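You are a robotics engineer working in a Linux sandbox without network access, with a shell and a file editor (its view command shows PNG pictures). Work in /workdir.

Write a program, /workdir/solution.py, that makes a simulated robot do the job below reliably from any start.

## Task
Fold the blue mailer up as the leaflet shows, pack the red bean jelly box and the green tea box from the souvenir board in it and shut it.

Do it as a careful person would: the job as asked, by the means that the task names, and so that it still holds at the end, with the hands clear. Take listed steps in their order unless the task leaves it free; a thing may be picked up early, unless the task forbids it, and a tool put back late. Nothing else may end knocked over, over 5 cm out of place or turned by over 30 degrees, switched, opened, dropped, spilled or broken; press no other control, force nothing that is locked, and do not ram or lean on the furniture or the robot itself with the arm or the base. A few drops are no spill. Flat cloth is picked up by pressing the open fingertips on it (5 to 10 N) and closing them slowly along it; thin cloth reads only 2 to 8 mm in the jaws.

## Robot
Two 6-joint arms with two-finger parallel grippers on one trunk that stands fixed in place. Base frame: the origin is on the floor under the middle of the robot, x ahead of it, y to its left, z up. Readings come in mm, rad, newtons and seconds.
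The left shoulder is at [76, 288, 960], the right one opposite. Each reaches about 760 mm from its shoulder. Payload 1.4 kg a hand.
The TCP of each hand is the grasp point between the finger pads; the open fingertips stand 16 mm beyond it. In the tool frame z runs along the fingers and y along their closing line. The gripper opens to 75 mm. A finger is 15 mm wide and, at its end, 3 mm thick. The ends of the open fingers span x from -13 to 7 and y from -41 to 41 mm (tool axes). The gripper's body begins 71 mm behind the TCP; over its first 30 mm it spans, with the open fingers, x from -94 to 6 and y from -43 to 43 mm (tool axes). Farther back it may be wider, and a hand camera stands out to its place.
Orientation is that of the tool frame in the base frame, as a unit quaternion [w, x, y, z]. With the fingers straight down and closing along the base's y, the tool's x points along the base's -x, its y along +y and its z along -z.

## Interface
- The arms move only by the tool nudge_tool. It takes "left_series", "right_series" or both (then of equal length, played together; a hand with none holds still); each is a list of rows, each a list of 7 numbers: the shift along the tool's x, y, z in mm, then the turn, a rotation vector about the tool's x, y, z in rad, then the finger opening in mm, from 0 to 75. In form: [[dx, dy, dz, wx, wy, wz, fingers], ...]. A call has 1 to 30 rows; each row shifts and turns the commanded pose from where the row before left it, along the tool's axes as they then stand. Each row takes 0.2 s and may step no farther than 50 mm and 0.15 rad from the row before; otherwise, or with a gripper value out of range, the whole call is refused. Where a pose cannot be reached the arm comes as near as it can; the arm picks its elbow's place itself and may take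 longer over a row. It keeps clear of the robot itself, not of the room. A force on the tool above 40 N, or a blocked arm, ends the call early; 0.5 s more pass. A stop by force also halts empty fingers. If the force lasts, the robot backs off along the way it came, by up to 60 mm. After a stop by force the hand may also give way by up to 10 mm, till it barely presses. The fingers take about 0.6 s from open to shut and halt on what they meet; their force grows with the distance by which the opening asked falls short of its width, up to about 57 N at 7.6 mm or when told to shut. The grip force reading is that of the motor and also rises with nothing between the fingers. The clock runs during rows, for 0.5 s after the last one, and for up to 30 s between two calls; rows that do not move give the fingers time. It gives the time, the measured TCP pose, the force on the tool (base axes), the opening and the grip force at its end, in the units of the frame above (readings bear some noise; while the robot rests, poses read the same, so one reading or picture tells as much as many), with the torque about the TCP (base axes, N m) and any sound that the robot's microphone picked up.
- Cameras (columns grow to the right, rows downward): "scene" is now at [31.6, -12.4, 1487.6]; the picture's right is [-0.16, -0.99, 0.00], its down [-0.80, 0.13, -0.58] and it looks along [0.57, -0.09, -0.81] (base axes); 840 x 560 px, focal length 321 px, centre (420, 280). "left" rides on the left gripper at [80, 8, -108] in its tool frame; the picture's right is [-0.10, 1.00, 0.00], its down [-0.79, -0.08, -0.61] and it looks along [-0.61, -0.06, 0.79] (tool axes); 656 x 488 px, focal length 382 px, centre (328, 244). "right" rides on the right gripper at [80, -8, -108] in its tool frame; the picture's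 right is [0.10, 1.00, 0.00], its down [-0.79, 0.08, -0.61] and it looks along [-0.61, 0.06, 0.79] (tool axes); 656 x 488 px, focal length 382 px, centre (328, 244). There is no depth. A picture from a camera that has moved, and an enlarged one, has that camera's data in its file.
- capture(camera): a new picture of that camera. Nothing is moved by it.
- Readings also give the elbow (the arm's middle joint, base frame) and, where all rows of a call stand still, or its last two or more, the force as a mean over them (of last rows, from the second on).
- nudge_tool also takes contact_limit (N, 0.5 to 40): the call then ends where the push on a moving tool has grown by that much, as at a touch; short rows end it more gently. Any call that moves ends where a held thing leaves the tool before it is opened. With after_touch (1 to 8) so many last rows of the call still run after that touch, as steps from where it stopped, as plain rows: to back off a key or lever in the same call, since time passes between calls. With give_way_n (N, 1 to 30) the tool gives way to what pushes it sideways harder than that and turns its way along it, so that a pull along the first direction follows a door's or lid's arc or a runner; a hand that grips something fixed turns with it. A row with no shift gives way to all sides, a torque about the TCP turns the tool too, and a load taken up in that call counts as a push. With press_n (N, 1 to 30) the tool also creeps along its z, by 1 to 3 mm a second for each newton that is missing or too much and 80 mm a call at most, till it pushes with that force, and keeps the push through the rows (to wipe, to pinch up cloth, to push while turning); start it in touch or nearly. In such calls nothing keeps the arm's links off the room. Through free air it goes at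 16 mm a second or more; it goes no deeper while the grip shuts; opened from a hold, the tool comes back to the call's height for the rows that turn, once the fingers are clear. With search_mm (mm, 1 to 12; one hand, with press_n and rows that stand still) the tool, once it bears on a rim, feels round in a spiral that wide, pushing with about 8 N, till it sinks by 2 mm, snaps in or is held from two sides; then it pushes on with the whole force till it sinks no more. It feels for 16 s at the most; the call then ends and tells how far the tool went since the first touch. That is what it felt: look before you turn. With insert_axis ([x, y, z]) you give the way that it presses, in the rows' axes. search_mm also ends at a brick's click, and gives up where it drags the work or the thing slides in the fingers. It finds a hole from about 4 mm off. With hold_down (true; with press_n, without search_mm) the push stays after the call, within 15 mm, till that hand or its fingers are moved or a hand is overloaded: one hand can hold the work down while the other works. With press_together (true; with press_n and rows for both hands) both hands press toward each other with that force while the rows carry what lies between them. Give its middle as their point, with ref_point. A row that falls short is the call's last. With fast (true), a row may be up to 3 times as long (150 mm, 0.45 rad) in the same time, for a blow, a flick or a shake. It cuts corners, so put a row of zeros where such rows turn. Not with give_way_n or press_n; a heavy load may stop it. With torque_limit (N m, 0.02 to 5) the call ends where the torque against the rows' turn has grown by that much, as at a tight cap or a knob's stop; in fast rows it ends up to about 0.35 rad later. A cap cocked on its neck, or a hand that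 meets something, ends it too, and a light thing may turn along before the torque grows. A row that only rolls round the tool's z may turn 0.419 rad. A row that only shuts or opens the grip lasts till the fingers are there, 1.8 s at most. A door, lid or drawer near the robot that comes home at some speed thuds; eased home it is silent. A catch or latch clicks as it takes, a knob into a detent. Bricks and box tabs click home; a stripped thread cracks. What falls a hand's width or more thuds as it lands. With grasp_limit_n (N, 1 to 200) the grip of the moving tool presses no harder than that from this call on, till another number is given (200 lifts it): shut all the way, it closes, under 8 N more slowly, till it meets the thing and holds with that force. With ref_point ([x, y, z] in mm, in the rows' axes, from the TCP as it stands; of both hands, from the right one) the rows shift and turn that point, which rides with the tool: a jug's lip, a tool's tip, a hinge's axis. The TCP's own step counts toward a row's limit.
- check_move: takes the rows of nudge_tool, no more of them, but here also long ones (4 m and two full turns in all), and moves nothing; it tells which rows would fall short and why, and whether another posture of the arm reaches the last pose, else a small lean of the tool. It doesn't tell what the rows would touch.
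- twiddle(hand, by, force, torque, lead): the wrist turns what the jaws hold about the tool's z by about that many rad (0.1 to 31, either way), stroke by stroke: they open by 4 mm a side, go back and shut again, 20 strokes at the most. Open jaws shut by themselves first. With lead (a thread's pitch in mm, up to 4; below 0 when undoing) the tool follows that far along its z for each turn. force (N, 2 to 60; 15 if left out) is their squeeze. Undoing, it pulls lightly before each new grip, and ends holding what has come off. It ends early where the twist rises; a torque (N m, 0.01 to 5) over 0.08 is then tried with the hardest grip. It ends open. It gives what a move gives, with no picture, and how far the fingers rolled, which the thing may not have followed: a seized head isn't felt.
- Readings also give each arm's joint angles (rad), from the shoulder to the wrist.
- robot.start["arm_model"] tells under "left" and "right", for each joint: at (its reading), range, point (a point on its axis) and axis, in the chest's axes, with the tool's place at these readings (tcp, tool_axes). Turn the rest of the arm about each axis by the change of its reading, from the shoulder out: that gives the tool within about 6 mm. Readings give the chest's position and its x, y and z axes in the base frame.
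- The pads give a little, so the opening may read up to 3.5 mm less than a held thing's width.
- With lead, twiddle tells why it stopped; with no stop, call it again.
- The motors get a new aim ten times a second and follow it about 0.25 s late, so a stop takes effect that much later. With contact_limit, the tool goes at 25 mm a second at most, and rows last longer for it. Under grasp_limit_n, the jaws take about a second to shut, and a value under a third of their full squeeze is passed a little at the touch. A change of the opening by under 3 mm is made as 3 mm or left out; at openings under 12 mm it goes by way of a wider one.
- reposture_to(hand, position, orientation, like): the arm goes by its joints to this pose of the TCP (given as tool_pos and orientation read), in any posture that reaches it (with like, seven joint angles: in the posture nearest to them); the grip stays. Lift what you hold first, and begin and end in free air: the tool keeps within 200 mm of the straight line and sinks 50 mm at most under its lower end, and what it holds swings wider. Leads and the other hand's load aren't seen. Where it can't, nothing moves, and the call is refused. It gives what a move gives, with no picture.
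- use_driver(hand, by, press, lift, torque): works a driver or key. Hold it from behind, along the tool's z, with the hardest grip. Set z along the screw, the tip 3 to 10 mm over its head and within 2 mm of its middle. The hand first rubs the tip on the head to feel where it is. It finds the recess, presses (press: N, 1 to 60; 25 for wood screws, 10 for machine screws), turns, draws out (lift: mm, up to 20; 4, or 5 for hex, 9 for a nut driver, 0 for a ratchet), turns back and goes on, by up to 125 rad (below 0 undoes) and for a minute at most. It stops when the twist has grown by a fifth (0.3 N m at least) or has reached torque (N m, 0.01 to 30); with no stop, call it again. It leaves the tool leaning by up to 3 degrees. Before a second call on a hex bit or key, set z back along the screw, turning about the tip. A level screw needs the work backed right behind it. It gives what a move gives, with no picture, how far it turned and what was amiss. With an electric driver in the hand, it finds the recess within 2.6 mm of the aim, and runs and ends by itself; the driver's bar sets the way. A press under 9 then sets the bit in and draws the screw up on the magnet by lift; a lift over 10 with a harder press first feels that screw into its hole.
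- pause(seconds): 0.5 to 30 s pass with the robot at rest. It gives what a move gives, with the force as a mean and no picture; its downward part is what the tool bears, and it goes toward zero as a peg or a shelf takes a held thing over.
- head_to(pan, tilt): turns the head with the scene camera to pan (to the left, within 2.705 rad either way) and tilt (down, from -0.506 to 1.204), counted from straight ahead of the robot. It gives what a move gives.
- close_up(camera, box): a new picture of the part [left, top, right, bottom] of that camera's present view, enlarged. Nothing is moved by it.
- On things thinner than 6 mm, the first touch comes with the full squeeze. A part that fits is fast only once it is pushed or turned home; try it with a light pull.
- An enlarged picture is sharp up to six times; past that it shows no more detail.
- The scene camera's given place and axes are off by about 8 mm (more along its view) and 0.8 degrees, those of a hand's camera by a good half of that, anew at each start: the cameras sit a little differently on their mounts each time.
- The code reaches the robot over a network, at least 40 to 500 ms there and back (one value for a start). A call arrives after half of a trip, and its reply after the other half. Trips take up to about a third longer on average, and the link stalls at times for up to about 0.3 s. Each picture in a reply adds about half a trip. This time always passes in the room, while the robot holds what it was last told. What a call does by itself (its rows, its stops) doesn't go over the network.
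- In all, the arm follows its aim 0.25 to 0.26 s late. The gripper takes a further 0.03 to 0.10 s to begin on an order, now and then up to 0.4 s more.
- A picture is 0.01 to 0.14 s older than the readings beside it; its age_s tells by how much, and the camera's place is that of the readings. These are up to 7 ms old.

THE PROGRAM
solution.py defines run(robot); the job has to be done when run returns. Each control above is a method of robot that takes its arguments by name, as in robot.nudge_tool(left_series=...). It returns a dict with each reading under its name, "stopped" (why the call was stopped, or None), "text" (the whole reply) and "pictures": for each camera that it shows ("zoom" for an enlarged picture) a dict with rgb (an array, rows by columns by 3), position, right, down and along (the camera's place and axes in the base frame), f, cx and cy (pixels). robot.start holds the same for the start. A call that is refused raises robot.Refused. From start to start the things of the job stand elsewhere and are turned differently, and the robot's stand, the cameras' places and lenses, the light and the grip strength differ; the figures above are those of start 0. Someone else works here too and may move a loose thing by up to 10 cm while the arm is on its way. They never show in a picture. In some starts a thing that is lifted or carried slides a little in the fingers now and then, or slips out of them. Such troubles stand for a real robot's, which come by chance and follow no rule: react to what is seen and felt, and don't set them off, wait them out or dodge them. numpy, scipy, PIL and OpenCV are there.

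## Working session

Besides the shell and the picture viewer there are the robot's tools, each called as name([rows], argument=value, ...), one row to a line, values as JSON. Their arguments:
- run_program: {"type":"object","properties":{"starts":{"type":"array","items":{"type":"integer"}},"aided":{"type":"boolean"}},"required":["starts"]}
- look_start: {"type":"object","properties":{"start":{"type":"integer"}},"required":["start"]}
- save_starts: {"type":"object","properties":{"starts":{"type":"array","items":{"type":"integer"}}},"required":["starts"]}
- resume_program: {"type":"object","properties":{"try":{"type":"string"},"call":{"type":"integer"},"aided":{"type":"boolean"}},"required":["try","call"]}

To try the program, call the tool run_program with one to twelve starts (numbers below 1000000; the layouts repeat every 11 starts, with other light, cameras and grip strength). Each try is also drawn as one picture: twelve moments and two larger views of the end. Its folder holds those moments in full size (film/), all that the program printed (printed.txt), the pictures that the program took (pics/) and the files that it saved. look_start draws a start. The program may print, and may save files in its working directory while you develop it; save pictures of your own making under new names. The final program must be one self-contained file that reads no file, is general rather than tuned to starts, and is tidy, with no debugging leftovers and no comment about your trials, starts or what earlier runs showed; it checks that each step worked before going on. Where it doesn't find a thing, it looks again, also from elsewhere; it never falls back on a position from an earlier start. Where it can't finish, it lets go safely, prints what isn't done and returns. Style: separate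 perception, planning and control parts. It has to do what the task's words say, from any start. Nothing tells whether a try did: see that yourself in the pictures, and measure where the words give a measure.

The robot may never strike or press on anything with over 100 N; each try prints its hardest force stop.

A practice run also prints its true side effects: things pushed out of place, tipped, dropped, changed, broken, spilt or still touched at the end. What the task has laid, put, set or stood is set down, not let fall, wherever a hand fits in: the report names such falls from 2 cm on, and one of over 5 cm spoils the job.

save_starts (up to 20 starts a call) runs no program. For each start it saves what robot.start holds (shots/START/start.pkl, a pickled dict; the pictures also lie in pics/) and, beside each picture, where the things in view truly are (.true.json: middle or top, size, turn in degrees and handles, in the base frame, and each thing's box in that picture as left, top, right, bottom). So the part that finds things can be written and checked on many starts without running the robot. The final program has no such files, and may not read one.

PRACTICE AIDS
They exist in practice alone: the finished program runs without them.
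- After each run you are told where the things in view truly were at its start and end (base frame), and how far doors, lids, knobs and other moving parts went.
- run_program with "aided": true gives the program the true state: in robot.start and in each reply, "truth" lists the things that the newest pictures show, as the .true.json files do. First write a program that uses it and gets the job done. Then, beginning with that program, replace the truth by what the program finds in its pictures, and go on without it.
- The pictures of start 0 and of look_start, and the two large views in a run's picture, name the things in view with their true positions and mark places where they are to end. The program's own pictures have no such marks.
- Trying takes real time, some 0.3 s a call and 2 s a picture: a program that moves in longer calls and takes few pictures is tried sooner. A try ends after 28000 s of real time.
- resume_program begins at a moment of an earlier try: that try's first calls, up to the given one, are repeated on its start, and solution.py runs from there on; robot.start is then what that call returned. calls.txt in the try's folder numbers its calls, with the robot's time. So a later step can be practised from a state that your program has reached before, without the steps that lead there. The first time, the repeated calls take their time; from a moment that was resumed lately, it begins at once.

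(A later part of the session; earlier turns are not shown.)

```bash
cd /workdir && cat runs/110_start2010/log.txt | cut -c1-200
```

```text
STEP part the boxes: right -0.3 -0.3 #728 t=1391
  part #734 [241 -13  67] g0/39 F3,3 back=89 fearR=90 front=89 gw=-103 gx=496 gy=-153 gz=758 innerL=96 innerR=96 outerL=90 outerR=90 rw=-103 rx=459 ry=-145 rz=759 topL=83 topR=84 tuck=6 x=438 y=102 ya
SAW #739 0.71 back=89 bearL=90 bearR=90 fearL=90 fearR=90 front=88 innerL=96 innerR=96 outerL=90 outerR=90 topL=83 topR=83 tuck=4 wingL=-3 x=441 y=104 yaw=-88 
GOOD red (array([ 462.1, -144.5]), 78, array([89.2, 35. , 21. ])) err [ 1.1 -0.3 -0.5]
GOOD gre (array([ 500.1, -152.3]), 78, array([68.4, 37.1, 20.1])) err [ 2.1 -0.   0. ]
STEP part the boxes: right -0.3 -0.3 #747 t=1412
  part #755 [273  75  65] g0/38 F4,3 gx=530 gy=-163
SAW #760 0.76  
GOOD red (array([ 462.2, -144.6]), 78, array([89., 35., 21.])) err [ 1.2 -0.3 -0.5]
GOOD gre (array([ 533.1, -162.8]), 77, array([68.6, 37.6, 20.1])) err [ 1.1 -0.5  0. ]
STEP pack the red bean jelly box: right 3.1 3.1 #768 t=1440
  pick #778 [245  12  14] g75/0 F9,2 
  pick #781 [245  11  13] g49/0 F1,3 
  pick #784 [245  10  13] g36/4 F3,2 rx=456
  pack #787 [249  12  72] g36/4 F3,3 bearL=90 rx=458 ry=-148 rz=818
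  UNSETTLED right [-2 -4 -1] [-2 -1 -1] [0 2 1] [2 2 2] [-2 -2 -8] trim [ 0.2 -0.1  0.4 -0.7 -0.5 -0.3] lag [ 0.2 -0.8 -0.4 -0.4 -0.6 -0.5] q [ 59.  51.  61.  45. -29.  53.]
  pack #797 [-29   1  98] g36/4 F12,3 fearL=90 rw=-179 rx=437 ry=132 rz=844
  pack #802 [-27   6  38] g36/4 F5,3 rx=440 rz=784
  set_down #805 [-29   8   8] g36/5 F7,2 rx=443 rz=756
  set_down #808 [-32  14  95] g46/0 F3,2 
SAW #815 0.70  
GOOD red (array([447.1, 132.9]), 2, array([85.6, 36.2, 21.1])) err [ 2.2 -0.8 -0.5]
GOOD gre (array([ 532.2, -162.4]), 77, array([68.8, 38.7, 20.3])) err [ 0.2 -0.1  0. ]
STEP pack the green tea box: right 3.8 3.8 #822 t=1500
  pick #829 [274  81  15] g75/0 F2,2 
  pick #832 [275  81  14] g52/0 F2,2 
  pick #835 [275  80  13] g38/9 F1,3 
  pack #838 [276  80  75] g38/6 F1,2 gt=7 gz=813
  pack #843 [ 29  -7 100] g38/6 F12,2 gw=-178 gx=439 gy=75 gz=838
  pack #846 [29 -7 39] g38/6 F1,2 gz=778
  set_down #849 [28 -4 13] g38/7 F7,2 gt=0 gx=443 gz=755
  set_down #852 [31 -1 89] g48/0 F3,2 
SAW #859 0.71  
GOOD gre (array([440.4,  76. ]), 3, array([75.7, 39.8, 21. ])) err [-4.5  0.2  0. ]
```

```bash
cd /workdir && cat src/[1-8]*.py > solution.py && python -m py_compile solution.py && python dev/lint.py; awk 'length>130' solution.py | head; diff dev/sol_103.py solution.py; cat dev/mockall.sh; cp solution.py dev/sol_111.py; cp -r src dev/src_ctx19a
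```

```text
unused run
unused local hand_card links
unused local pierced links
unused local hand_solid links
undefined top self
2622 lines 0 triple blanks ['-\nclass Arm', '-\nclass Picture', ')\ndef hand_field', ')\ndef hand_skin', '-\nclass Drive', ')\nclass Skills']
656a657,666
>     def in_hand(self, tool):
>         """Its skin in the frame of a tool that has shut on it."""
>         skin = tool.local(self.skin())
>         return skin - skin.mean(0) * Y
> 
>     def gaps(self, others):
>         """How much room other boxes leave for a finger on either side of it."""
>         x, y, _ = self.frame.local(np.reshape([other.skin() for other in others], (-1, 3))).T
>         return np.array([np.abs(y[(np.abs(x) < 18) & (side * y > 0)]).min(initial=100) for side in SIDES]) - self.size[1] / 2
> 
1655a1666,1672
>     def part_routes(self, m, good, other):
>         away = unit((good.frame.p - other.frame.p) * (X + Y))
>         top = good.frame.p + Z * (good.size[2] + 4) - away * 5
>         route = cheapest(self.room.press(arm, top, 6, m.card(), NOTHING) for arm in self.arms.values())
>         drawn = [Aim(aim.pose.shifted(away * 30), push=aim.push + away * 6) for aim in route.aims]
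>         return [route._replace(aims=route.aims + drawn)]
> 
1661c1678
<                            for box in loose if box)
---
>                            for box in loose)
1669c1686
<     def pack_routes(self, m, good, berth):
---
>     def pack_routes(self, m, good, berth, others=()):
1676a1694,1696
>         gaps = good.gaps(others)
>         crowded = np.maximum(0, (wide - width) / 2 - np.maximum(gaps / 2 - 2, gaps - 12))       # a finger goes down the gap
>         start = good.frame(-Y * np.dot(SIDES, crowded))
1681c1701
<         stops = [stop(good.frame.p, good.frame.R, height, grip) for height, grip in ((45, wide), (0, wide), (lift, width))]
---
>         stops = [stop(start, good.frame.R, height, grip) for height, grip in ((45, wide), (0, wide), (lift, width))]
1684c1704
<         cost = (lean / 30) ** 2 + np.abs(along) / 10 + (skew / 10) ** 2 + np.abs(tilt) / 4
---
>         cost = (lean / 30) ** 2 + (np.abs(along) / 10 + (skew / 10) ** 2 + np.abs(tilt) / 4) * (1 + crowded.max() / 3)
1693c1713
<             carry, _ = self.room.carry_way(arm, lifted, gate, m.card(), NOTHING, taken.local(good.skin()))
---
>             carry, _ = self.room.carry_way(arm, lifted, gate, m.card(), NOTHING, good.in_hand(taken))
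1723c1743,1744
<             stops = ways.astride(m, 38, tuck, tuck)
---
>             first = min(tuck, tool - lid)
>             stops = ways.astride(m, 38, tuck, first)
1725c1746
<                       for a, b in [*np.linspace((lid, tuck), (tool - 103, 103), 4), (tool - 56, 56)]]
---
>                       for a, b in [*np.linspace((lid, first), (tool - 103, 103), 4), (tool - 56, 56)]]
2257a2279,2285
>     def part(self, route, *_):
>         """The fingertips rest lightly on a box and draw it away from the other one."""
>         _, hand, (on, drawn), _ = route
>         self.hands.reach(hand, on._replace(pose=on.pose.shifted(Z * 25), push=NO_PUSH), self.mailer)
>         self.body.settle(hand)
>         self.body.move({hand: [on, drawn, Aim(), Aim(push=NO_PUSH), Aim(drawn.pose.shifted(Z * 40))]}, step=4)
> 
2266a2295,2296
>         if body.miss(hand)[2] > 7:
>             raise Trouble("a finger has come down on something")
2280c2310
<     def pack(self, route, good, _):
---
>     def pack(self, route, good, *_):
2287c2317
<         load = taken.local(good.skin())
---
>         load = good.in_hand(taken)
2506,2508c2536,2543
<         for good in filter(None, self.loose.values()):
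<             berth = plan.berth(self.mailer, good, self.loose.values(), self.packed.values())
<             return Step(PACK + good.name, ASLANT, plan.pack_routes, self.pack, (good, berth))
---
>         goods = list(filter(None, self.loose.values()))
>         part = Step("part the boxes", ASLANT, plan.part_routes, self.part)
>         if goods:
>             good, *others = goods
>             if self.tries[part.what] < TRIES and good.gaps(others).min() < min(20, 8 + 3 * self.tries[PACK + good.name]):
>                 return part._replace(arguments=goods if self.tries[part.what] % 3 == 2 else goods[::-1])
>             berth = plan.berth(self.mailer, good, goods, self.packed.values())
>             return Step(PACK + good.name, ASLANT, plan.pack_routes, self.pack, (good, berth, others))
2521,2522c2556,2558
<         if a["tuck"] < 52:
<             return Step("bend the tuck flap", ASLANT, plan.bend_routes, self.bend_tuck)
---
>         bend = Step("bend the tuck flap", ASLANT, plan.bend_routes, self.bend_tuck)
>         if a["tuck"] < 62 - 2 * self.tries[bend.what]:                  # the fingertip would slide up it
>             return bend
cd /workdir; (OMP_NUM_THREADS=1 python dev/mock.py 0 1 2 3 4 5 > /tmp/m0.txt 2>&1 &  OMP_NUM_THREADS=1 python dev/mock.py 6 7 8 9 10 > /tmp/m1.txt 2>&1; wait); cat /tmp/m0.txt /tmp/m1.txt | cut -c1-700
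```

```bash
cd /workdir && cat runs/0[89]*/log.txt runs/10[0-7]*/log.txt 2>/dev/null | grep -E "^  pick #.* g7[3-5]/" | sed -E 's/.*\[ *(-?[0-9]+) +(-?[0-9]+) +(-?[0-9]+)\].*/\3/' | sort -n | uniq -c | tr '\n' ';'; timeout 560 bash dev/mockall.sh | cut -c1-330
```

```text
      1 11;      6 12;     11 13;     16 14;     10 15;     13 16;      8 17;      1 18;      1 19;      5 26;      1 27;start 0 rai-tuck:linf (465,130,-28|48) lif-lid:l7 fol-bearL:l20 (425,125,-89|49) EXC TypeError('_p() takes 4 positional arguments but 5 were given') [('work', 207), ('attempt', 198)]
254 calls 626s cpu 20 0d276769
start 1 rai-tuck:linf (420,155,-28|9) fol-bearL:l67 (410,125,-96|22) EXC TypeError('_p() takes 4 positional arguments but 5 were given') [('work', 207), ('attempt', 198)]
258 calls 618s cpu 21 64bb1d66
start 2 rai-tuck:linf (420,180,-21|23) fol-bearL:linf (410,175,-96|19) EXC TypeError('_p() takes 4 positional arguments but 5 were given') [('work', 207), ('attempt', 198)]
260 calls 624s cpu 24 41052512
start 3 rai-tuck:linf (465,105,-28|78) fol-bearL:l13 (425,100,-96|112) EXC TypeError('_p() takes 4 positional arguments but 5 were given') [('work', 207), ('attempt', 198)]
253 calls 619s cpu 18 666ebe8a
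start 4 rai-tuck:linf (465,130,-28|-2) lif-lid:l7 fol-bearL:l20 (425,100,-89|95) EXC TypeError('_p() takes 4 positional arguments but 5 were given') [('work', 207), ('attempt', 198)]
255 calls 629s cpu 19 1c41257f
start 5 rai-tuck:linf (420,155,-28|23) fol-bearL:l67 (410,125,-89|17) EXC TypeError('_p() takes 4 positional arguments but 5 were given') [('work', 207), ('attempt', 198)]
257 calls 627s cpu 21 d0c0f070
start 6 lif-lid:linf (420,180,-21|28) fol-bearL:linf (395,250,-96|18) rai-R:r7 EXC TypeError('_p() takes 4 positional arguments but 5 were given') [('work', 207), ('attempt', 198)]
265 calls 644s cpu 30 2b77d14d
start 7 rai-front:linf (435,180,-28|47) lif-lid:l6 fla-fearL:l-0 fol-bearL:l61 (410,275,-89|30) rol-L:l16 (440,250,-75|29) rai-R:r12 (410,275,-89|29) rol-R:r19 (410,175,-89|47) EXC TypeError('_p() takes 4 positional arguments but 5 were given') [('work', 207), ('attempt', 198)]
319 calls 756s cpu 25 291d913a
start 8 rai-front:linf (480,130,-28|56) lif-lid:l7 fla-fearL:l-0 fol-bearL:l8 (425,225,-89|60) EXC TypeError('_p() takes 4 positional arguments but 5 were given') [('work', 207), ('attempt', 198)]
284 calls 683s cpu 20 61be4c9e
start 9 rai-tuck:linf (390,280,-28|22) lif-lid:l7 fol-wall:l8 fol-bearL:linf (365,275,-89|18) rai-L:linf (395,200,-110|29) rai-R:r22 (380,250,-103|30) rol-R:r11 (395,225,-89|49) pac-box:linf (375,170,-69|34) EXC TypeError('_p() takes 4 positional arguments but 5 were given') [('work', 207), ('attempt', 198)]
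305 calls 730s cpu 28 a0917c23
start 10 rai-tuck:linf (420,230,-21|5) fol-bearL:linf (410,125,-96|16) EXC TypeError('_p() takes 4 positional arguments but 5 were given') [('work', 207), ('attempt', 198)]
258 calls 622s cpu 27 662071cf
```

```bash
cd /workdir && grep -n -A4 "def _p(" dev/mock.py; sed -i -E 's/def _p\(([^)]*)\)/def _p(\1,*more)/' dev/mock.py; timeout 500 bash dev/mockall.sh | grep -v "calls" | sed -E 's/^(start [0-9]+).*(.{70})$/\1 ... \2/'; cmp solution.py dev/sol_111.py && echo same
```

```text
40:def _p(s,route,good,x): _pack(s,route,good,x); s.packed[good.name]=s.loose.pop(good.name)._replace(frame=Frame(x,turn(Z,90))).corners()
41-Skills.pack=_p
42-_carry=Hands.carry
43-def _w(s,hand,pose,load,m):
44-    d=s.body.drives[hand]; t=time.time(); c,w=s.room.carry_way(d.arm,d.pose,pose,m.card(),s.solid(hand),load); T=cKDTree(m.card().points)
same
```

run_program(starts=[7000,7001,7002,7003,7004,7005,7006,7007,7008,7009,7010,7011])

```text
start 7000: the program ran to its end; ended at 1410 s after 724 calls; force stops 1, the hardest at 40 N; side effects: none; picture: runs/111_start7000/film.png
truly, at the start (base frame, mm): blue mailer middle [455.0, -51.0, 736.0], turned -117.0 degrees; red bean jelly box middle [440.0, -319.0, 751.0], turned -151.0 degrees; blue mailer inside top [458.0, -53.0, 738.0], turned -117.0 degrees; green tea box middle [486.0, -404.0, 750.0], turned -151.0 degrees; blue mailer right inner wall middle [365.0, -226.0, 736.0], turned to 0.0 degrees (shut 90.0, open 0.0); blue mailer right wall top middle [381.0, -195.0, 736.0], turned to 0.0 degrees (shut 90.0, open 0.0); blue mailer right outer wall middle [397.0, -163.0, 736.0], turned to -0.0 degrees (shut 90.0, open 0.0); blue mailer right front ear middle [324.0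, -113.0, 736.0], turned to -0.0 degrees (shut 90.0, open 0.0); souvenir board middle [464.0, -364.0, 740.0], turned -151.0 degrees; blue mailer right back ear middle [480.0, -193.0, 736.0], turned to 0.0 degrees (shut 90.0, open 0.0); blue mailer left front ear middle [429.0, 91.0, 736.0], turned to -0.0 degrees (shut 90.0, open 0.0); blue mailer front wall middle [376.0, -11.0, 736.0], turned to 0.0 degrees (shut 90.0, open 0.0); blue mailer right lid wing middle [564.0, -226.0, 736.0], turned to 0.0 degrees (shut 90.0, open 0.0); blue mailer left inner wall middle [545.0, 124.0, 736.0], turned to 0.0 degrees (shut 90.0, open 0.0); blue mailer back wall middle [534.0, -92.0, 736.0], turned to -0.0 degrees (shut 90.0, open 0.0); blue mailer left wall top middle [529.0, 93.0, 736.0], turned to 0.0 degrees (shut 90.0, open 0.0)
truly, at the end (base frame, mm): blue mailer middle [428.0, 98.0, 736.0], turned -89.0 degrees; souvenir board middle [468.0, -370.0, 740.0], turned -151.0 degrees; blue mailer left wall top middle [426.0, 189.0, 801.0], turned to 86.4 degrees (shut 90.0, open 0.0); blue mailer left front ear middle [395.0, 188.0, 767.0], turned to 89.5 degrees (shut 90.0, open 0.0); blue mailer left outer wall middle [426.0, 192.0, 769.0], turned to 89.6 degrees (shut 90.0, open 0.0); blue mailer left inner wall middle [426.0, 185.0, 770.0], turned to 93.0 degrees (shut 90.0, open 0.0); blue mailer left lid wing middle [428.0, 177.0, 775.0], turned to 97.7 degrees (shut 90.0, open 0.0); blue mailer left back ear middle [457.0, 189.0, 767.0], turned to 89.5 degrees (shut 90.0, open 0.0)
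truly, parts that move: blue mailer right inner wall turns from 90 (shut) to 0 (open) degrees: 0 at the start, 0 to 107.6 on the way, 97.5 at the end; blue mailer right wall top turns from 90 (shut) to 0 (open) degrees: 0 at the start, -0.4 to 98.1 on the way, 81.8 at the end; blue mailer right outer wall turns from 90 (shut) to 0 (open) degrees: -0 at the start, -0.1 to 90.4 on the way, 89.6 at the end; blue mailer right front ear turns from 90 (shut) to 0 (open) degrees: -0 at the start, -12.1 to 155.4 on the way, 89.5 at the end; blue mailer right back ear turns from 90 (shut) to 0 (open) degrees: 0 at the start, -44.2 to 144.4 on the way, 89.5 at the end; blue mailer left front ear turns from 90 (shut) to 0 (open) degrees: -0 at the start, -12.1 to 155.8 on the way, 89.5 at the end; blue mailer front wall turns from 90 (shut) to 0 (open) degrees: 0 at the start, 0 to 142.2 on the way, 89.4 at the end; blue mailer right lid wing turns from 90 (shut) to 0 (open) degrees: 0 at the start, 0 to 163.2 on the way, 96.8 at the end
The mailer is folded up, packed and shut.

start 7001: the program ran to its end; ended at 1476 s after 775 calls; force stops 2, the hardest at 40 N; side effects: none; picture: runs/111_start7001/film.png
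truly, at the start (base frame, mm): blue mailer middle [441.0, 222.0, 742.0], turned -67.0 degrees; red bean jelly box middle [571.0, -101.0, 756.0], turned -116.0 degrees; blue mailer inside top [444.0, 224.0, 744.0], turned -67.0 degrees; green tea box middle [663.0, -146.0, 756.0], turned -116.0 degrees; blue mailer left front ear middle [314.0, 293.0, 742.0], turned to -0.0 degrees (shut 90.0, open 0.0); blue mailer front wall middle [359.0, 187.0, 742.0], turned to 0.0 degrees (shut 90.0, open 0.0); blue mailer left outer wall middle [390.0, 338.0, 742.0], turned to -0.0 degrees (shut 90.0, open 0.0); blue mailer left wall top middle [376.0, 371.0, 742.0], turned to 0.0 degrees (shut 90.0, open 0.0); blue mailer left inner wall middle [362.0, 403.0, 742.0], turned to 0.0 degrees (shut 90.0, open 0.0); blue mailer right front ear middle [406.0, 82.0, 742.0], turned to -0.0 degrees (shut 90.0, open 0.0); blue mailer left back ear middle [475.0, 363.0, 742.0], turned to 0.0 degrees (shut 90.0, open 0.0); blue mailer back wall middle [522.0, 258.0, 742.0], turned to -0.0 degrees (shut 90.0, open 0.0); blue mailer right outer wall middle [491.0, 107.0, 742.0], turned to -0.0 degrees (shut 90.0, open 0.0); blue mailer right wall top middle [505.0, 74.0, 742.0], turned to 0.0 degrees (shut 90.0, open 0.0); blue mailer right back ear middle [567.0, 152.0, 742.0], turned to 0.0 degrees (shut 90.0, open 0.0); blue mailer right inner wall middle [519.0, 41.0, 742.0], turned to 0.0 degrees (shut 90.0, open 0.0)
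truly, at the end (base frame, mm): blue mailer middle [406.0, 101.0, 742.0], turned -91.0 degrees; red bean jelly box middle [412.0, 131.0, 753.0], turned 180.0 degrees; blue mailer inside top [410.0, 101.0, 744.0], turned -91.0 degrees; green tea box middle [411.0, 71.0, 753.0], turned 180.0 degrees; blue mailer left wall top middle [407.0, 191.0, 807.0], turned to 87.8 degrees (shut 90.0, open 0.0); blue mailer left front ear middle [376.0, 192.0, 774.0], turned to 89.5 degrees (shut 90.0, open 0.0); blue mailer left outer wall middle [407.0, 195.0, 775.0], turned to 89.6 degrees (shut 90.0, open 0.0); blue mailer left inner wall middle [407.0, 188.0, 775.0], turned to 91.6 degrees (shut 90.0, open 0.0); blue mailer left lid wing middle [409.0, 180.0, 781.0], turned to 97.4 degrees (shut 90.0, open 0.0); blue mailer left back ear middle [438.0, 191.0, 773.0], turned to 89.5 degrees (shut 90.0, open 0.0); blue mailer lid middle [407.0, 101.0, 805.0], turned to 91.4 degrees (shut 90.0, open 0.0); blue mailer front wall middle [350.0, 102.0, 774.0], turned to 89.4 degrees (shut 90.0, open 0.0); blue mailer tuck flap middle [353.0, 102.0, 773.0], turned to 88.2 degrees (shut 90.0, open 0.0)
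truly, parts that move: blue mailer left front ear turns from 90 (shut) to 0 (open) degrees: -0 at the start, -6.4 to 152.3 on the way, 89.5 at the end; blue mailer front wall turns from 90 (shut) to 0 (open) degrees: 0 at the start, 0 to 139.2 on the way, 89.4 at the end; blue mailer left outer wall turns from 90 (shut) to 0 (open) degrees: -0 at the start, -0 to 90.4 on the way, 89.6 at the end; blue mailer left wall top turns from 90 (shut) to 0 (open) degrees: 0 at the start, 0 to 98.4 on the way, 87.8 at the end; blue mailer left inner wall turns from 90 (shut) to 0 (open) degrees: 0 at the start, 0 to 103.5 on the way, 91.6 at the end; blue mailer right front ear turns from 90 (shut) to 0 (open) degrees: -0 at the start, -6.4 to 156.6 on the way, 89.5 at the end; blue mailer left back ear turns from 90 (shut) to 0 (open) degrees: 0 at the start, -30.9 to 147.2 on the way, 89.5 at the end; blue mailer back wall turns from 90 (shut) to 0 (open) degrees: -0 at the start, -0 to 148.9 on the way, 91 at the end
Trying to raise the flap front: a move ended early: stopped in row 2 (left hand): the force on the tool passed its limit at 40 N (the readings are from after the stop); the commanded pose is now the measured one
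The mailer is folded up, packed and shut.

start 7002: the program ran to its end; ended at 1437 s after 770 calls; force stops 0; side effects: none; picture: runs/111_start7002/film.png
truly, at the start (base frame, mm): blue mailer middle [471.0, 228.0, 750.0], turned 52.0 degrees; red bean jelly box middle [443.0, -78.0, 765.0], turned -144.0 degrees; blue mailer inside top [468.0, 231.0, 751.0], turned 52.0 degrees; green tea box middle [496.0, -149.0, 764.0], turned -144.0 degrees; blue mailer back wall middle [401.0, 284.0, 750.0], turned to -0.0 degrees (shut 90.0, open 0.0); blue mailer lid middle [333.0, 338.0, 750.0], turned to -0.0 degrees (shut 90.0, open 0.0); blue mailer left back ear middle [331.0, 192.0, 750.0], turned to 0.0 degrees (shut 90.0, open 0.0); blue mailer left lid wing middle [267.0, 254.0, 750.0], turned to 0.0 degrees (shut 90.0, open 0.0); blue mailer right back ear middle [474.0, 373.0, 750.0], turned to 0.0 degrees (shut 90.0, open 0.0); blue mailer right lid wing middle [398.0, 421.0, 750.0], turned to 0.0 degrees (shut 90.0, open 0.0); blue mailer tuck flap middle [267.0, 389.0, 750.0], turned to -0.0 degrees (shut 90.0, open 0.0); blue mailer left outer wall middle [393.0, 129.0, 750.0], turned to -0.0 degrees (shut 90.0, open 0.0); blue mailer left wall top middle [371.0, 101.0, 750.0], turned to 0.0 degrees (shut 90.0, open 0.0); blue mailer right outer wall middle [549.0, 327.0, 750.0], turned to -0.0 degrees (shut 90.0, open 0.0); blue mailer front wall middle [541.0, 174.0, 750.0], turned to 0.0 degrees (shut 90.0, open 0.0); blue mailer left inner wall middle [349.0, 74.0, 750.0], turned to 0.0 degrees (shut 90.0, open 0.0)
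truly, at the end (base frame, mm): blue mailer middle [406.0, 117.0, 750.0], turned -62.0 degrees; red bean jelly box middle [423.0, 95.0, 762.0], turned -161.0 degrees; green tea box middle [397.0, 145.0, 761.0], turned -152.0 degrees; blue mailer left wall top middle [363.0, 197.0, 815.0], turned to 92.5 degrees (shut 90.0, open 0.0); blue mailer left outer wall middle [362.0, 200.0, 783.0], turned to 89.6 degrees (shut 90.0, open 0.0); blue mailer left inner wall middle [365.0, 194.0, 783.0], turned to 86.9 degrees (shut 90.0, open 0.0); blue mailer left lid wing middle [371.0, 186.0, 789.0], turned to 101.9 degrees (shut 90.0, open 0.0); blue mailer left front ear middle [335.0, 182.0, 781.0], turned to 89.5 degrees (shut 90.0, open 0.0); blue mailer lid middle [406.0, 118.0, 813.0], turned to 91.4 degrees (shut 90.0, open 0.0); blue mailer back wall middle [455.0, 144.0, 783.0], turned to 91.0 degrees (shut 90.0, open 0.0); blue mailer tuck flap middle [358.0, 92.0, 781.0], turned to 88.2 degrees (shut 90.0, open 0.0); blue mailer front wall middle [355.0, 91.0, 782.0], turned to 89.4 degrees (shut 90.0, open 0.0)
truly, parts that move: blue mailer back wall turns from 90 (shut) to 0 (open) degrees: -0 at the start, -0.4 to 148.5 on the way, 91 at the end; blue mailer lid turns from 90 (shut) to 0 (open) degrees: -0 at the start, -38.6 to 91.4 on the way, 91.4 at the end; blue mailer left back ear turns from 90 (shut) to 0 (open) degrees: 0 at the start, -29.3 to 152.1 on the way, 89.5 at the end; blue mailer left lid wing turns from 90 (shut) to 0 (open) degrees: 0 at the start, 0 to 171.5 on the way, 101.9 at the end; blue mailer right back ear turns from 90 (shut) to 0 (open) degrees: 0 at the start, -29.3 to 148.7 on the way, 89.5 at the end; blue mailer right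 lid wing turns from 90 (shut) to 0 (open) degrees: 0 at the start, 0 to 164.3 on the way, 97.6 at the end; blue mailer tuck flap turns from 90 (shut) to 0 (open) degrees: -0 at the start, -9.3 to 115 on the way, 88.2 at the end; blue mailer left outer wall turns from 90 (shut) to 0 (open) degrees: -0 at the start, -0 to 90.4 on the way, 89.6 at the end
Trying to lift the lid: the flap is not between the fingers
The mailer is folded up, packed and shut.

start 7003: the program ran to its end; ended at 1664 s after 818 calls; force stops 0; side effects: none; picture: runs/111_start7003/film.png
truly, at the start (base frame, mm): blue mailer middle [492.0, 359.0, 741.0], turned -77.0 degrees; red bean jelly box middle [403.0, -84.0, 757.0], turned -112.0 degrees; blue mailer inside top [496.0, 360.0, 743.0], turned -77.0 degrees; green tea box middle [490.0, -119.0, 756.0], turned -112.0 degrees; blue mailer left front ear middle [380.0, 451.0, 741.0], turned to -0.0 degrees (shut 90.0, open 0.0); blue mailer left inner wall middle [446.0, 551.0, 741.0], turned to 0.0 degrees (shut 90.0, open 0.0); blue mailer left wall top middle [454.0, 517.0, 741.0], turned to 0.0 degrees (shut 90.0, open 0.0); blue mailer left outer wall middle [463.0, 482.0, 741.0], turned to -0.0 degrees (shut 90.0, open 0.0); blue mailer front wall middle [405.0, 339.0, 741.0], turned to 0.0 degrees (shut 90.0, open 0.0); souvenir board middle [449.0, -102.0, 745.0], turned -112.0 degrees; blue mailer left back ear middle [550.0, 492.0, 741.0], turned to 0.0 degrees (shut 90.0, open 0.0)
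truly, at the end (base frame, mm): blue mailer middle [412.0, 176.0, 741.0], turned -89.0 degrees; red bean jelly box middle [423.0, 147.0, 753.0], turned -180.0 degrees; blue mailer inside top [416.0, 176.0, 743.0], turned -89.0 degrees; green tea box middle [417.0, 206.0, 753.0], turned -179.0 degrees; blue mailer left wall top middle [410.0, 266.0, 807.0], turned to 83.5 degrees (shut 90.0, open 0.0); blue mailer left front ear middle [379.0, 266.0, 773.0], turned to 89.5 degrees (shut 90.0, open 0.0); blue mailer left outer wall middle [410.0, 270.0, 774.0], turned to 89.6 degrees (shut 90.0, open 0.0); blue mailer left inner wall middle [411.0, 263.0, 775.0], turned to 95.8 degrees (shut 90.0, open 0.0); blue mailer left lid wing middle [412.0, 256.0, 780.0], turned to 95.7 degrees (shut 90.0, open 0.0); blue mailer lid middle [413.0, 176.0, 804.0], turned to 91.4 degrees (shut 90.0, open 0.0); blue mailer front wall middle [355.0, 175.0, 774.0], turned to 89.4 degrees (shut 90.0, open 0.0); blue mailer tuck flap middle [358.0, 175.0, 773.0], turned to 88.2 degrees (shut 90.0, open 0.0); blue mailer back wall middle [468.0, 177.0, 774.0], turned to 91.0 degrees (shut 90.0, open 0.0)
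truly, parts that move: blue mailer left front ear turns from 90 (shut) to 0 (open) degrees: -0 at the start, -17.7 to 149.4 on the way, 89.5 at the end; blue mailer left inner wall turns from 90 (shut) to 0 (open) degrees: 0 at the start, -0.1 to 107 on the way, 95.8 at the end; blue mailer left wall top turns from 90 (shut) to 0 (open) degrees: 0 at the start, -0.2 to 98.4 on the way, 83.5 at the end; blue mailer left outer wall turns from 90 (shut) to 0 (open) degrees: -0 at the start, -4.6 to 90.4 on the way, 89.6 at the end; blue mailer front wall turns from 90 (shut) to 0 (open) degrees: 0 at the start, -1.8 to 143.1 on the way, 89.4 at the end; blue mailer left back ear turns from 90 (shut) to 0 (open) degrees: 0 at the start, -35.4 to 140.1 on the way, 89.5 at the end; blue mailer right front ear turns from 90 (shut) to 0 (open) degrees: -0 at the start, -14.1 to 150.3 on the way, 89.5 at the end; blue mailer back wall turns from 90 (shut) to 0 (open) degrees: -0 at the start, -0 to 149.9 on the way, 91 at the end
Trying to fold up the front wall: no way was found
The mailer is folded up, packed and shut.

start 7004: the program ran to its end; ended at 1870 s after 1016 calls; force stops 0; side effects: red bean jelly box was let fall 4 cm into its place; picture: runs/111_start7004/film.png
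truly, at the start (base frame, mm): blue mailer middle [451.0, 256.0, 744.0], turned -89.0 degrees; red bean jelly box middle [445.0, -147.0, 759.0], turned -98.0 degrees; blue mailer inside top [455.0, 256.0, 746.0], turned -89.0 degrees; green tea box middle [542.0, -160.0, 758.0], turned -98.0 degrees; blue mailer front wall middle [362.0, 254.0, 744.0], turned to 0.0 degrees (shut 90.0, open 0.0); blue mailer right front ear middle [365.0, 139.0, 744.0], turned to -0.0 degrees (shut 90.0, open 0.0); blue mailer right outer wall middle [453.0, 130.0, 744.0], turned to -0.0 degrees (shut 90.0, open 0.0); blue mailer left front ear middle [361.0, 369.0, 744.0], turned to -0.0 degrees (shut 90.0, open 0.0); blue mailer right wall top middle [453.0, 94.0, 744.0], turned to 0.0 degrees (shut 90.0, open 0.0); blue mailer right inner wall middle [454.0, 59.0, 744.0], turned to 0.0 degrees (shut 90.0, open 0.0); blue mailer left outer wall middle [449.0, 382.0, 744.0], turned to -0.0 degrees (shut 90.0, open 0.0); blue mailer back wall middle [540.0, 257.0, 744.0], turned to -0.0 degrees (shut 90.0, open 0.0); blue mailer right back ear middle [540.0, 142.0, 744.0], turned to 0.0 degrees (shut 90.0, open 0.0); blue mailer left wall top middle [448.0, 418.0, 744.0], turned to 0.0 degrees (shut 90.0, open 0.0); blue mailer left back ear middle [537.0, 372.0, 744.0], turned to 0.0 degrees (shut 90.0, open 0.0); blue mailer left inner wall middle [448.0, 453.0, 744.0], turned to 0.0 degrees (shut 90.0, open 0.0)
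truly, at the end (base frame, mm): blue mailer middle [462.0, 154.0, 744.0], turned -78.0 degrees; red bean jelly box middle [451.0, 176.0, 756.0], turned 12.0 degrees; green tea box middle [488.0, 124.0, 755.0], turned -168.0 degrees; blue mailer left wall top middle [444.0, 243.0, 809.0], turned to 93.6 degrees (shut 90.0, open 0.0); blue mailer left front ear middle [413.0, 236.0, 775.0], turned to 89.5 degrees (shut 90.0, open 0.0); blue mailer left outer wall middle [444.0, 246.0, 777.0], turned to 89.6 degrees (shut 90.0, open 0.0); blue mailer left inner wall middle [445.0, 239.0, 777.0], turned to 85.7 degrees (shut 90.0, open 0.0); blue mailer left lid wing middle [448.0, 231.0, 783.0], turned to 99.7 degrees (shut 90.0, open 0.0); blue mailer lid middle [463.0, 154.0, 807.0], turned to 91.5 degrees (shut 90.0, open 0.0); blue mailer front wall middle [407.0, 143.0, 776.0], turned to 89.5 degrees (shut 90.0, open 0.0); blue mailer tuck flap middle [410.0, 143.0, 775.0], turned to 88.1 degrees (shut 90.0, open 0.0)
truly, parts that move: blue mailer front wall turns from 90 (shut) to 0 (open) degrees: 0 at the start, -0.4 to 139.6 on the way, 89.5 at the end; blue mailer right front ear turns from 90 (shut) to 0 (open) degrees: -0 at the start, -6.7 to 150.6 on the way, 89.5 at the end; blue mailer right outer wall turns from 90 (shut) to 0 (open) degrees: -0 at the start, -0 to 90.4 on the way, 89.6 at the end; blue mailer left front ear turns from 90 (shut) to 0 (open) degrees: -0 at the start, -7.5 to 155.9 on the way, 89.5 at the end; blue mailer right wall top turns from 90 (shut) to 0 (open) degrees: 0 at the start, -0.3 to 98.6 on the way, 89.9 at the end; blue mailer right inner wall turns from 90 (shut) to 0 (open) degrees: 0 at the start, 0 to 107.1 on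 the way, 89.5 at the end; blue mailer left outer wall turns from 90 (shut) to 0 (open) degrees: -0 at the start, -3 to 90.4 on the way, 89.6 at the end; blue mailer back wall turns from 90 (shut) to 0 (open) degrees: -0 at the start, -0 to 148.3 on the way, 90.9 at the end
Trying to pack the red bean jelly box: the box is not where it was seen
Trying to pack the red bean jelly box: the box is not in the fingers as it should be
Trying to pack the red bean jelly box: the box is not where it was seen
Trying to pack the red bean jelly box: the box is not in the fingers as it should be
Trying to fold in the lid's wingR: the left hand is held up
The mailer is folded up, packed and shut.

start 7005: the program ran to its end; ended at 1640 s after 856 calls; force stops 1, the hardest at 40 N; side effects: none; picture: runs/111_start7005/film.png
truly, at the start (base frame, mm): blue mailer middle [380.0, 290.0, 748.0], turned -90.0 degrees; red bean jelly box middle [583.0, -46.0, 763.0], turned 47.0 degrees; blue mailer inside top [384.0, 290.0, 749.0], turned -90.0 degrees; green tea box middle [511.0, 20.0, 763.0], turned 47.0 degrees; blue mailer front wall middle [291.0, 290.0, 748.0], turned to 0.0 degrees (shut 90.0, open 0.0); blue mailer right front ear middle [292.0, 175.0, 748.0], turned to -0.0 degrees (shut 90.0, open 0.0); blue mailer left front ear middle [293.0, 405.0, 748.0], turned to -0.0 degrees (shut 90.0, open 0.0); blue mailer right outer wall middle [379.0, 164.0, 748.0], turned to -0.0 degrees (shut 90.0, open 0.0); blue mailer left outer wall middle [381.0, 416.0, 748.0], turned to -0.0 degrees (shut 90.0, open 0.0); blue mailer right wall top middle [379.0, 128.0, 748.0], turned to 0.0 degrees (shut 90.0, open 0.0); blue mailer back wall middle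 [469.0, 289.0, 748.0], turned to -0.0 degrees (shut 90.0, open 0.0); blue mailer left wall top middle [381.0, 451.0, 748.0], turned to 0.0 degrees (shut 90.0, open 0.0); blue mailer right inner wall middle [379.0, 92.0, 748.0], turned to 0.0 degrees (shut 90.0, open 0.0); blue mailer right back ear middle [467.0, 174.0, 748.0], turned to 0.0 degrees (shut 90.0, open 0.0); blue mailer left back ear middle [468.0, 404.0, 748.0], turned to 0.0 degrees (shut 90.0, open 0.0); blue mailer left inner wall middle [381.0, 487.0, 748.0], turned to 0.0 degrees (shut 90.0, open 0.0)
truly, at the end (base frame, mm): blue mailer middle [405.0, 190.0, 748.0], turned -65.0 degrees; green tea box middle [402.0, 223.0, 759.0], turned 22.0 degrees; blue mailer left wall top middle [367.0, 272.0, 813.0], turned to 83.4 degrees (shut 90.0, open 0.0); blue mailer left outer wall middle [366.0, 275.0, 781.0], turned to 89.6 degrees (shut 90.0, open 0.0); blue mailer left inner wall middle [369.0, 268.0, 782.0], turned to 96.0 degrees (shut 90.0, open 0.0); blue mailer left front ear middle [338.0, 258.0, 779.0], turned to 89.5 degrees (shut 90.0, open 0.0); blue mailer left lid wing middle [373.0, 262.0, 787.0], turned to 98.1 degrees (shut 90.0, open 0.0); blue mailer lid middle [405.0, 190.0, 811.0], turned to 91.3 degrees (shut 90.0, open 0.0); blue mailer back wall middle [456.0, 213.0, 781.0], turned to 91.1 degrees (shut 90.0, open 0.0); blue mailer tuck flap middle [356.0, 167.0, 779.0], turned to 88.3 degrees (shut 90.0, open 0.0); blue mailer front wall middle [353.0, 166.0, 780.0], turned to 89.3 degrees (shut 90.0, open 0.0); blue mailer right wall top middle [443.0, 108.0, 813.0], turned to 88.2 degrees (shut 90.0, open 0.0); blue mailer right lid wing middle [440.0, 118.0, 787.0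], turned to 94.4 degrees (shut 90.0, open 0.0); blue mailer right inner wall middle [441.0, 112.0, 781.0], turned to 91.2 degrees (shut 90.0, open 0.0); blue mailer right front ear middle [414.0, 95.0, 779.0], turned to 89.5 degrees (shut 90.0, open 0.0); blue mailer right outer wall middle [444.0, 105.0, 781.0], turned to 89.6 degrees (shut 90.0, open 0.0)
truly, parts that move: blue mailer front wall turns from 90 (shut) to 0 (open) degrees: 0 at the start, 0 to 137.6 on the way, 89.3 at the end; blue mailer right front ear turns from 90 (shut) to 0 (open) degrees: -0 at the start, -3.9 to 155.2 on the way, 89.5 at the end; blue mailer left front ear turns from 90 (shut) to 0 (open) degrees: -0 at the start, -3.9 to 153.2 on the way, 89.5 at the end; blue mailer right outer wall turns from 90 (shut) to 0 (open) degrees: -0 at the start, -0.1 to 90.4 on the way, 89.6 at the end; blue mailer left outer wall turns from 90 (shut) to 0 (open) degrees: -0 at the start, -0 to 90.4 on the way, 89.6 at the end; blue mailer right wall top turns from 90 (shut) to 0 (open) degrees: 0 at the start, -0.2 to 98.7 on the way, 88.2 at the end; blue mailer back wall turns from 90 (shut) to 0 (open) degrees: -0 at the start, -0.3 to 146.8 on the way, 91.1 at the end; blue mailer left wall top turns from 90 (shut) to 0 (open) degrees: 0 at the start, 0 to 97.5 on the way, 83.4 at the end
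Trying to raise the flap tuck: the flap is not between the fingers
Trying to raise the flap front: a move ended early: stopped in row 10 (left hand): the force on the tool passed its limit at 40 N (the readings are from after the stop); the commanded pose is now the measured one
The mailer is folded up, packed and shut.

start 7006: the program ran to its end; ended at 1790 s after 797 calls; force stops 0; side effects: none; picture: runs/111_start7006/film.png
truly, at the start (base frame, mm): blue mailer middle [426.0, 267.0, 747.0], turned -61.0 degrees; red bean jelly box middle [577.0, -98.0, 762.0], turned 8.0 degrees; blue mailer inside top [430.0, 269.0, 748.0], turned -61.0 degrees; green tea box middle [564.0, -5.0, 761.0], turned 8.0 degrees; blue mailer left front ear middle [294.0, 325.0, 747.0], turned to -0.0 degrees (shut 90.0, open 0.0); blue mailer front wall middle [349.0, 224.0, 747.0], turned to 0.0 degrees (shut 90.0, open 0.0); blue mailer left outer wall middle [365.0, 377.0, 747.0], turned to -0.0 degrees (shut 90.0, open 0.0); blue mailer left wall top middle [347.0, 409.0, 747.0], turned to 0.0 degrees (shut 90.0, open 0.0); blue mailer left inner wall middle [330.0, 439.0, 747.0], turned to 0.0 degrees (shut 90.0, open 0.0); blue mailer right front ear middle [406.0, 124.0, 747.0], turned to -0.0 degrees (shut 90.0, open 0.0); blue mailer left back ear middle [447.0, 411.0, 747.0], turned to 0.0 degrees (shut 90.0, open 0.0); blue mailer back wall middle [504.0, 311.0, 747.0], turned to -0.0 degrees (shut 90.0, open 0.0); blue mailer right outer wall middle [488.0, 157.0, 747.0], turned to -0.0 degrees (shut 90.0, open 0.0); blue mailer right wall top middle [505.0, 126.0, 747.0], turned to 0.0 degrees (shut 90.0, open 0.0); blue mailer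 right back ear middle [559.0, 210.0, 747.0], turned to 0.0 degrees (shut 90.0, open 0.0); blue mailer right inner wall middle [523.0, 95.0, 747.0], turned to 0.0 degrees (shut 90.0, open 0.0)
truly, at the end (base frame, mm): blue mailer middle [425.0, 140.0, 747.0], turned -56.0 degrees; blue mailer left wall top middle [374.0, 215.0, 812.0], turned to 82.6 degrees (shut 90.0, open 0.0); blue mailer left back ear middle [400.0, 232.0, 778.0], turned to 89.5 degrees (shut 90.0, open 0.0); blue mailer left outer wall middle [372.0, 218.0, 780.0], turned to 89.6 degrees (shut 90.0, open 0.0); blue mailer left inner wall middle [376.0, 212.0, 781.0], turned to 96.7 degrees (shut 90.0, open 0.0); blue mailer left lid wing middle [382.0, 206.0, 786.0], turned to 98.5 degrees (shut 90.0, open 0.0); blue mailer left front ear middle [348.0, 197.0, 778.0], turned to 89.5 degrees (shut 90.0, open 0.0); blue mailer lid middle [425.0, 140.0, 810.0], turned to 91.4 degrees (shut 90.0, open 0.0); blue mailer back wall middle [471.0, 171.0, 780.0], turned to 91.0 degrees (shut 90.0, open 0.0); blue mailer tuck flap middle [380.0, 110.0, 778.0], turned to 88.2 degrees (shut 90.0, open 0.0); blue mailer front wall middle [377.0, 108.0, 779.0], turned to 89.4 degrees (shut 90.0, open 0.0)
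truly, parts that move: blue mailer left front ear turns from 90 (shut) to 0 (open) degrees: -0 at the start, -8.9 to 152.5 on the way, 89.5 at the end; blue mailer front wall turns from 90 (shut) to 0 (open) degrees: 0 at the start, 0 to 140.7 on the way, 89.4 at the end; blue mailer left outer wall turns from 90 (shut) to 0 (open) degrees: -0 at the start, -0 to 90.4 on the way, 89.6 at the end; blue mailer left wall top turns from 90 (shut) to 0 (open) degrees: 0 at the start, -0.1 to 98.2 on the way, 82.6 at the end; blue mailer left inner wall turns from 90 (shut) to 0 (open) degrees: 0 at the start, 0 to 107.6 on the way, 96.7 at the end; blue mailer right front ear turns from 90 (shut) to 0 (open) degrees: -0 at the start, -8.9 to 148.9 on the way, 89.5 at the end; blue mailer left back ear turns from 90 (shut) to 0 (open) degrees: 0 at the start, -37.5 to 142.1 on the way, 89.5 at the end; blue mailer back wall turns from 90 (shut) to 0 (open) degrees: -0 at the start, -0.2 to 150.5 on the way, 91 at the end
The mailer is folded up, packed and shut.

start 7007: the program ran to its end; ended at 1567 s after 822 calls; force stops 0; side effects: none; picture: runs/111_start7007/film.png
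truly, at the start (base frame, mm): blue mailer middle [442.0, 122.0, 744.0], turned -74.0 degrees; red bean jelly box middle [491.0, -261.0, 760.0], turned -116.0 degrees; blue mailer inside top [446.0, 123.0, 746.0], turned -74.0 degrees; green tea box middle [579.0, -303.0, 759.0], turned -116.0 degrees; blue mailer left inner wall middle [387.0, 311.0, 744.0], turned to 0.0 degrees (shut 90.0, open 0.0); blue mailer left wall top middle [397.0, 277.0, 744.0], turned to 0.0 degrees (shut 90.0, open 0.0); blue mailer left outer wall middle [407.0, 243.0, 744.0], turned to -0.0 degrees (shut 90.0, open 0.0); blue mailer left front ear middle [326.0, 208.0, 744.0], turned to -0.0 degrees (shut 90.0, open 0.0); blue mailer left back ear middle [494.0, 257.0, 744.0], turned to 0.0 degrees (shut 90.0, open 0.0); souvenir board middle [537.0, -283.0, 748.0], turned -116.0 degrees; blue mailer left lid wing middle [582.0, 273.0, 744.0], turned to 0.0 degrees (shut 90.0, open 0.0); blue mailer front wall middle [357.0, 97.0, 744.0], turned to 0.0 degrees (shut 90.0, open 0.0)
truly, at the end (base frame, mm): blue mailer middle [443.0, 117.0, 744.0], turned -62.0 degrees; red bean jelly box middle [466.0, 94.0, 757.0], turned -153.0 degrees; blue mailer inside top [447.0, 119.0, 746.0], turned -62.0 degrees; green tea box middle [438.0, 144.0, 756.0], turned -153.0 degrees; blue mailer left wall top middle [401.0, 196.0, 810.0], turned to 83.3 degrees (shut 90.0, open 0.0); blue mailer left outer wall middle [399.0, 199.0, 777.0], turned to 89.6 degrees (shut 90.0, open 0.0); blue mailer left inner wall middle [403.0, 193.0, 778.0], turned to 96.0 degrees (shut 90.0, open 0.0); blue mailer left front ear middle [373.0, 181.0, 776.0], turned to 89.5 degrees (shut 90.0, open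 0.0); blue mailer left lid wing middle [407.0, 187.0, 783.0], turned to 97.2 degrees (shut 90.0, open 0.0); souvenir board middle [537.0, -283.0, 748.0], turned -116.0 degrees; blue mailer lid middle [444.0, 117.0, 807.0], turned to 91.4 degrees (shut 90.0, open 0.0)
truly, parts that move: blue mailer left inner wall turns from 90 (shut) to 0 (open) degrees: 0 at the start, 0 to 108.4 on the way, 96 at the end; blue mailer left wall top turns from 90 (shut) to 0 (open) degrees: 0 at the start, -0.1 to 98.1 on the way, 83.3 at the end; blue mailer left outer wall turns from 90 (shut) to 0 (open) degrees: -0 at the start, -0.1 to 90.4 on the way, 89.6 at the end; blue mailer left front ear turns from 90 (shut) to 0 (open) degrees: -0 at the start, -13.4 to 153.6 on the way, 89.5 at the end; blue mailer left back ear turns from 90 (shut) to 0 (open) degrees: 0 at the start, -47.8 to 147.1 on the way, 89.5 at the end; blue mailer left lid wing turns from 90 (shut) to 0 (open) degrees: 0 at the start, 0 to 163.8 on the way, 97.2 at the end; blue mailer front wall turns from 90 (shut) to 0 (open) degrees: 0 at the start, 0 to 142.8 on the way, 89.4 at the end; blue mailer back wall turns from 90 (shut) to 0 (open) degrees: -0 at the start, -0 to 153.4 on the way, 91 at the end
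Trying to bend the tuck flap: left hand out of reach, approached as far as the arm can: row 2 (row 2: the arm would meet the other arm; short by 8.0 mm and 0.0 rad)
The mailer is folded up, packed and shut.

start 7008: the program ran to its end; ended at 1555 s after 789 calls; force stops 0; side effects: none; picture: runs/111_start7008/film.png
truly, at the start (base frame, mm): blue mailer middle [415.0, 178.0, 748.0], turned -67.0 degrees; red bean jelly box middle [588.0, -74.0, 762.0], turned -170.0 degrees; blue mailer inside top [418.0, 179.0, 749.0], turned -67.0 degrees; green tea box middle [604.0, -161.0, 762.0], turned -170.0 degrees; blue mailer front wall middle [333.0, 143.0, 748.0], turned to 0.0 degrees (shut 90.0, open 0.0); blue mailer left front ear middle [289.0, 249.0, 748.0], turned to -0.0 degrees (shut 90.0, open 0.0); blue mailer right front ear middle [380.0, 38.0, 748.0], turned to -0.0 degrees (shut 90.0, open 0.0); blue mailer left outer wall middle [365.0, 294.0, 748.0], turned to -0.0 degrees (shut 90.0, open 0.0); blue mailer right outer wall middle [465.0, 62.0, 748.0], turned to -0.0 degrees (shut 90.0, open 0.0); blue mailer left wall top middle [351.0, 326.0, 748.0], turned to 0.0 degrees (shut 90.0, open 0.0); blue mailer back wall middle [497.0, 213.0, 748.0], turned to -0.0 degrees (shut 90.0, open 0.0); blue mailer left inner wall middle [337.0, 359.0, 748.0], turned to 0.0 degrees (shut 90.0, open 0.0); blue mailer right wall top middle [479.0, 29.0, 748.0], turned to 0.0 degrees (shut 90.0, open 0.0); blue mailer left back ear middle [450.0, 318.0, 748.0], turned to 0.0 degrees (shut 90.0, open 0.0); blue mailer right back ear middle [541.0, 107.0, 748.0], turned to 0.0 degrees (shut 90.0, open 0.0); blue mailer right inner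 wall middle [493.0, -3.0, 748.0], turned to 0.0 degrees (shut 90.0, open 0.0)
truly, at the end (base frame, mm): blue mailer middle [400.0, 116.0, 748.0], turned -62.0 degrees; blue mailer inside top [404.0, 117.0, 749.0], turned -62.0 degrees; blue mailer left wall top middle [357.0, 195.0, 813.0], turned to 85.4 degrees (shut 90.0, open 0.0); blue mailer left outer wall middle [356.0, 198.0, 781.0], turned to 89.6 degrees (shut 90.0, open 0.0); blue mailer left inner wall middle [359.0, 192.0, 782.0], turned to 93.9 degrees (shut 90.0, open 0.0); blue mailer left lid wing middle [364.0, 185.0, 787.0], turned to 99.2 degrees (shut 90.0, open 0.0); blue mailer left front ear middle [329.0, 180.0, 779.0], turned to 89.5 degrees (shut 90.0, open 0.0); blue mailer lid middle [401.0, 116.0, 811.0], turned to 91.4 degrees (shut 90.0, open 0.0); blue mailer back wall middle [449.0, 142.0, 781.0], turned to 91.0 degrees (shut 90.0, open 0.0); blue mailer tuck flap middle [353.0, 90.0, 779.0], turned to 88.2 degrees (shut 90.0, open 0.0); blue mailer front wall middle [350.0, 88.0, 780.0], turned to 89.4 degrees (shut 90.0, open 0.0)
truly, parts that move: blue mailer front wall turns from 90 (shut) to 0 (open) degrees: 0 at the start, 0 to 141.2 on the way, 89.4 at the end; blue mailer left front ear turns from 90 (shut) to 0 (open) degrees: -0 at the start, -9.9 to 151.6 on the way, 89.5 at the end; blue mailer right front ear turns from 90 (shut) to 0 (open) degrees: -0 at the start, -9.9 to 148.2 on the way, 89.5 at the end; blue mailer left outer wall turns from 90 (shut) to 0 (open) degrees: -0 at the start, -0 to 90.4 on the way, 89.6 at the end; blue mailer right outer wall turns from 90 (shut) to 0 (open) degrees: -0 at the start, -0 to 90.4 on the way, 89.6 at the end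; blue mailer left wall top turns from 90 (shut) to 0 (open) degrees: 0 at the start, 0 to 97.9 on the way, 85.4 at the end; blue mailer back wall turns from 90 (shut) to 0 (open) degrees: -0 at the start, -0 to 148.3 on the way, 91 at the end; blue mailer left inner wall turns from 90 (shut) to 0 (open) degrees: 0 at the start, 0 to 109.9 on the way, 93.9 at the end
Trying to pack the green tea box: the box is not where it was seen
The mailer is folded up, packed and shut.

start 7009: the program ran to its end; ended at 1500 s after 740 calls; force stops 0; side effects: none; picture: runs/111_start7009/film.png
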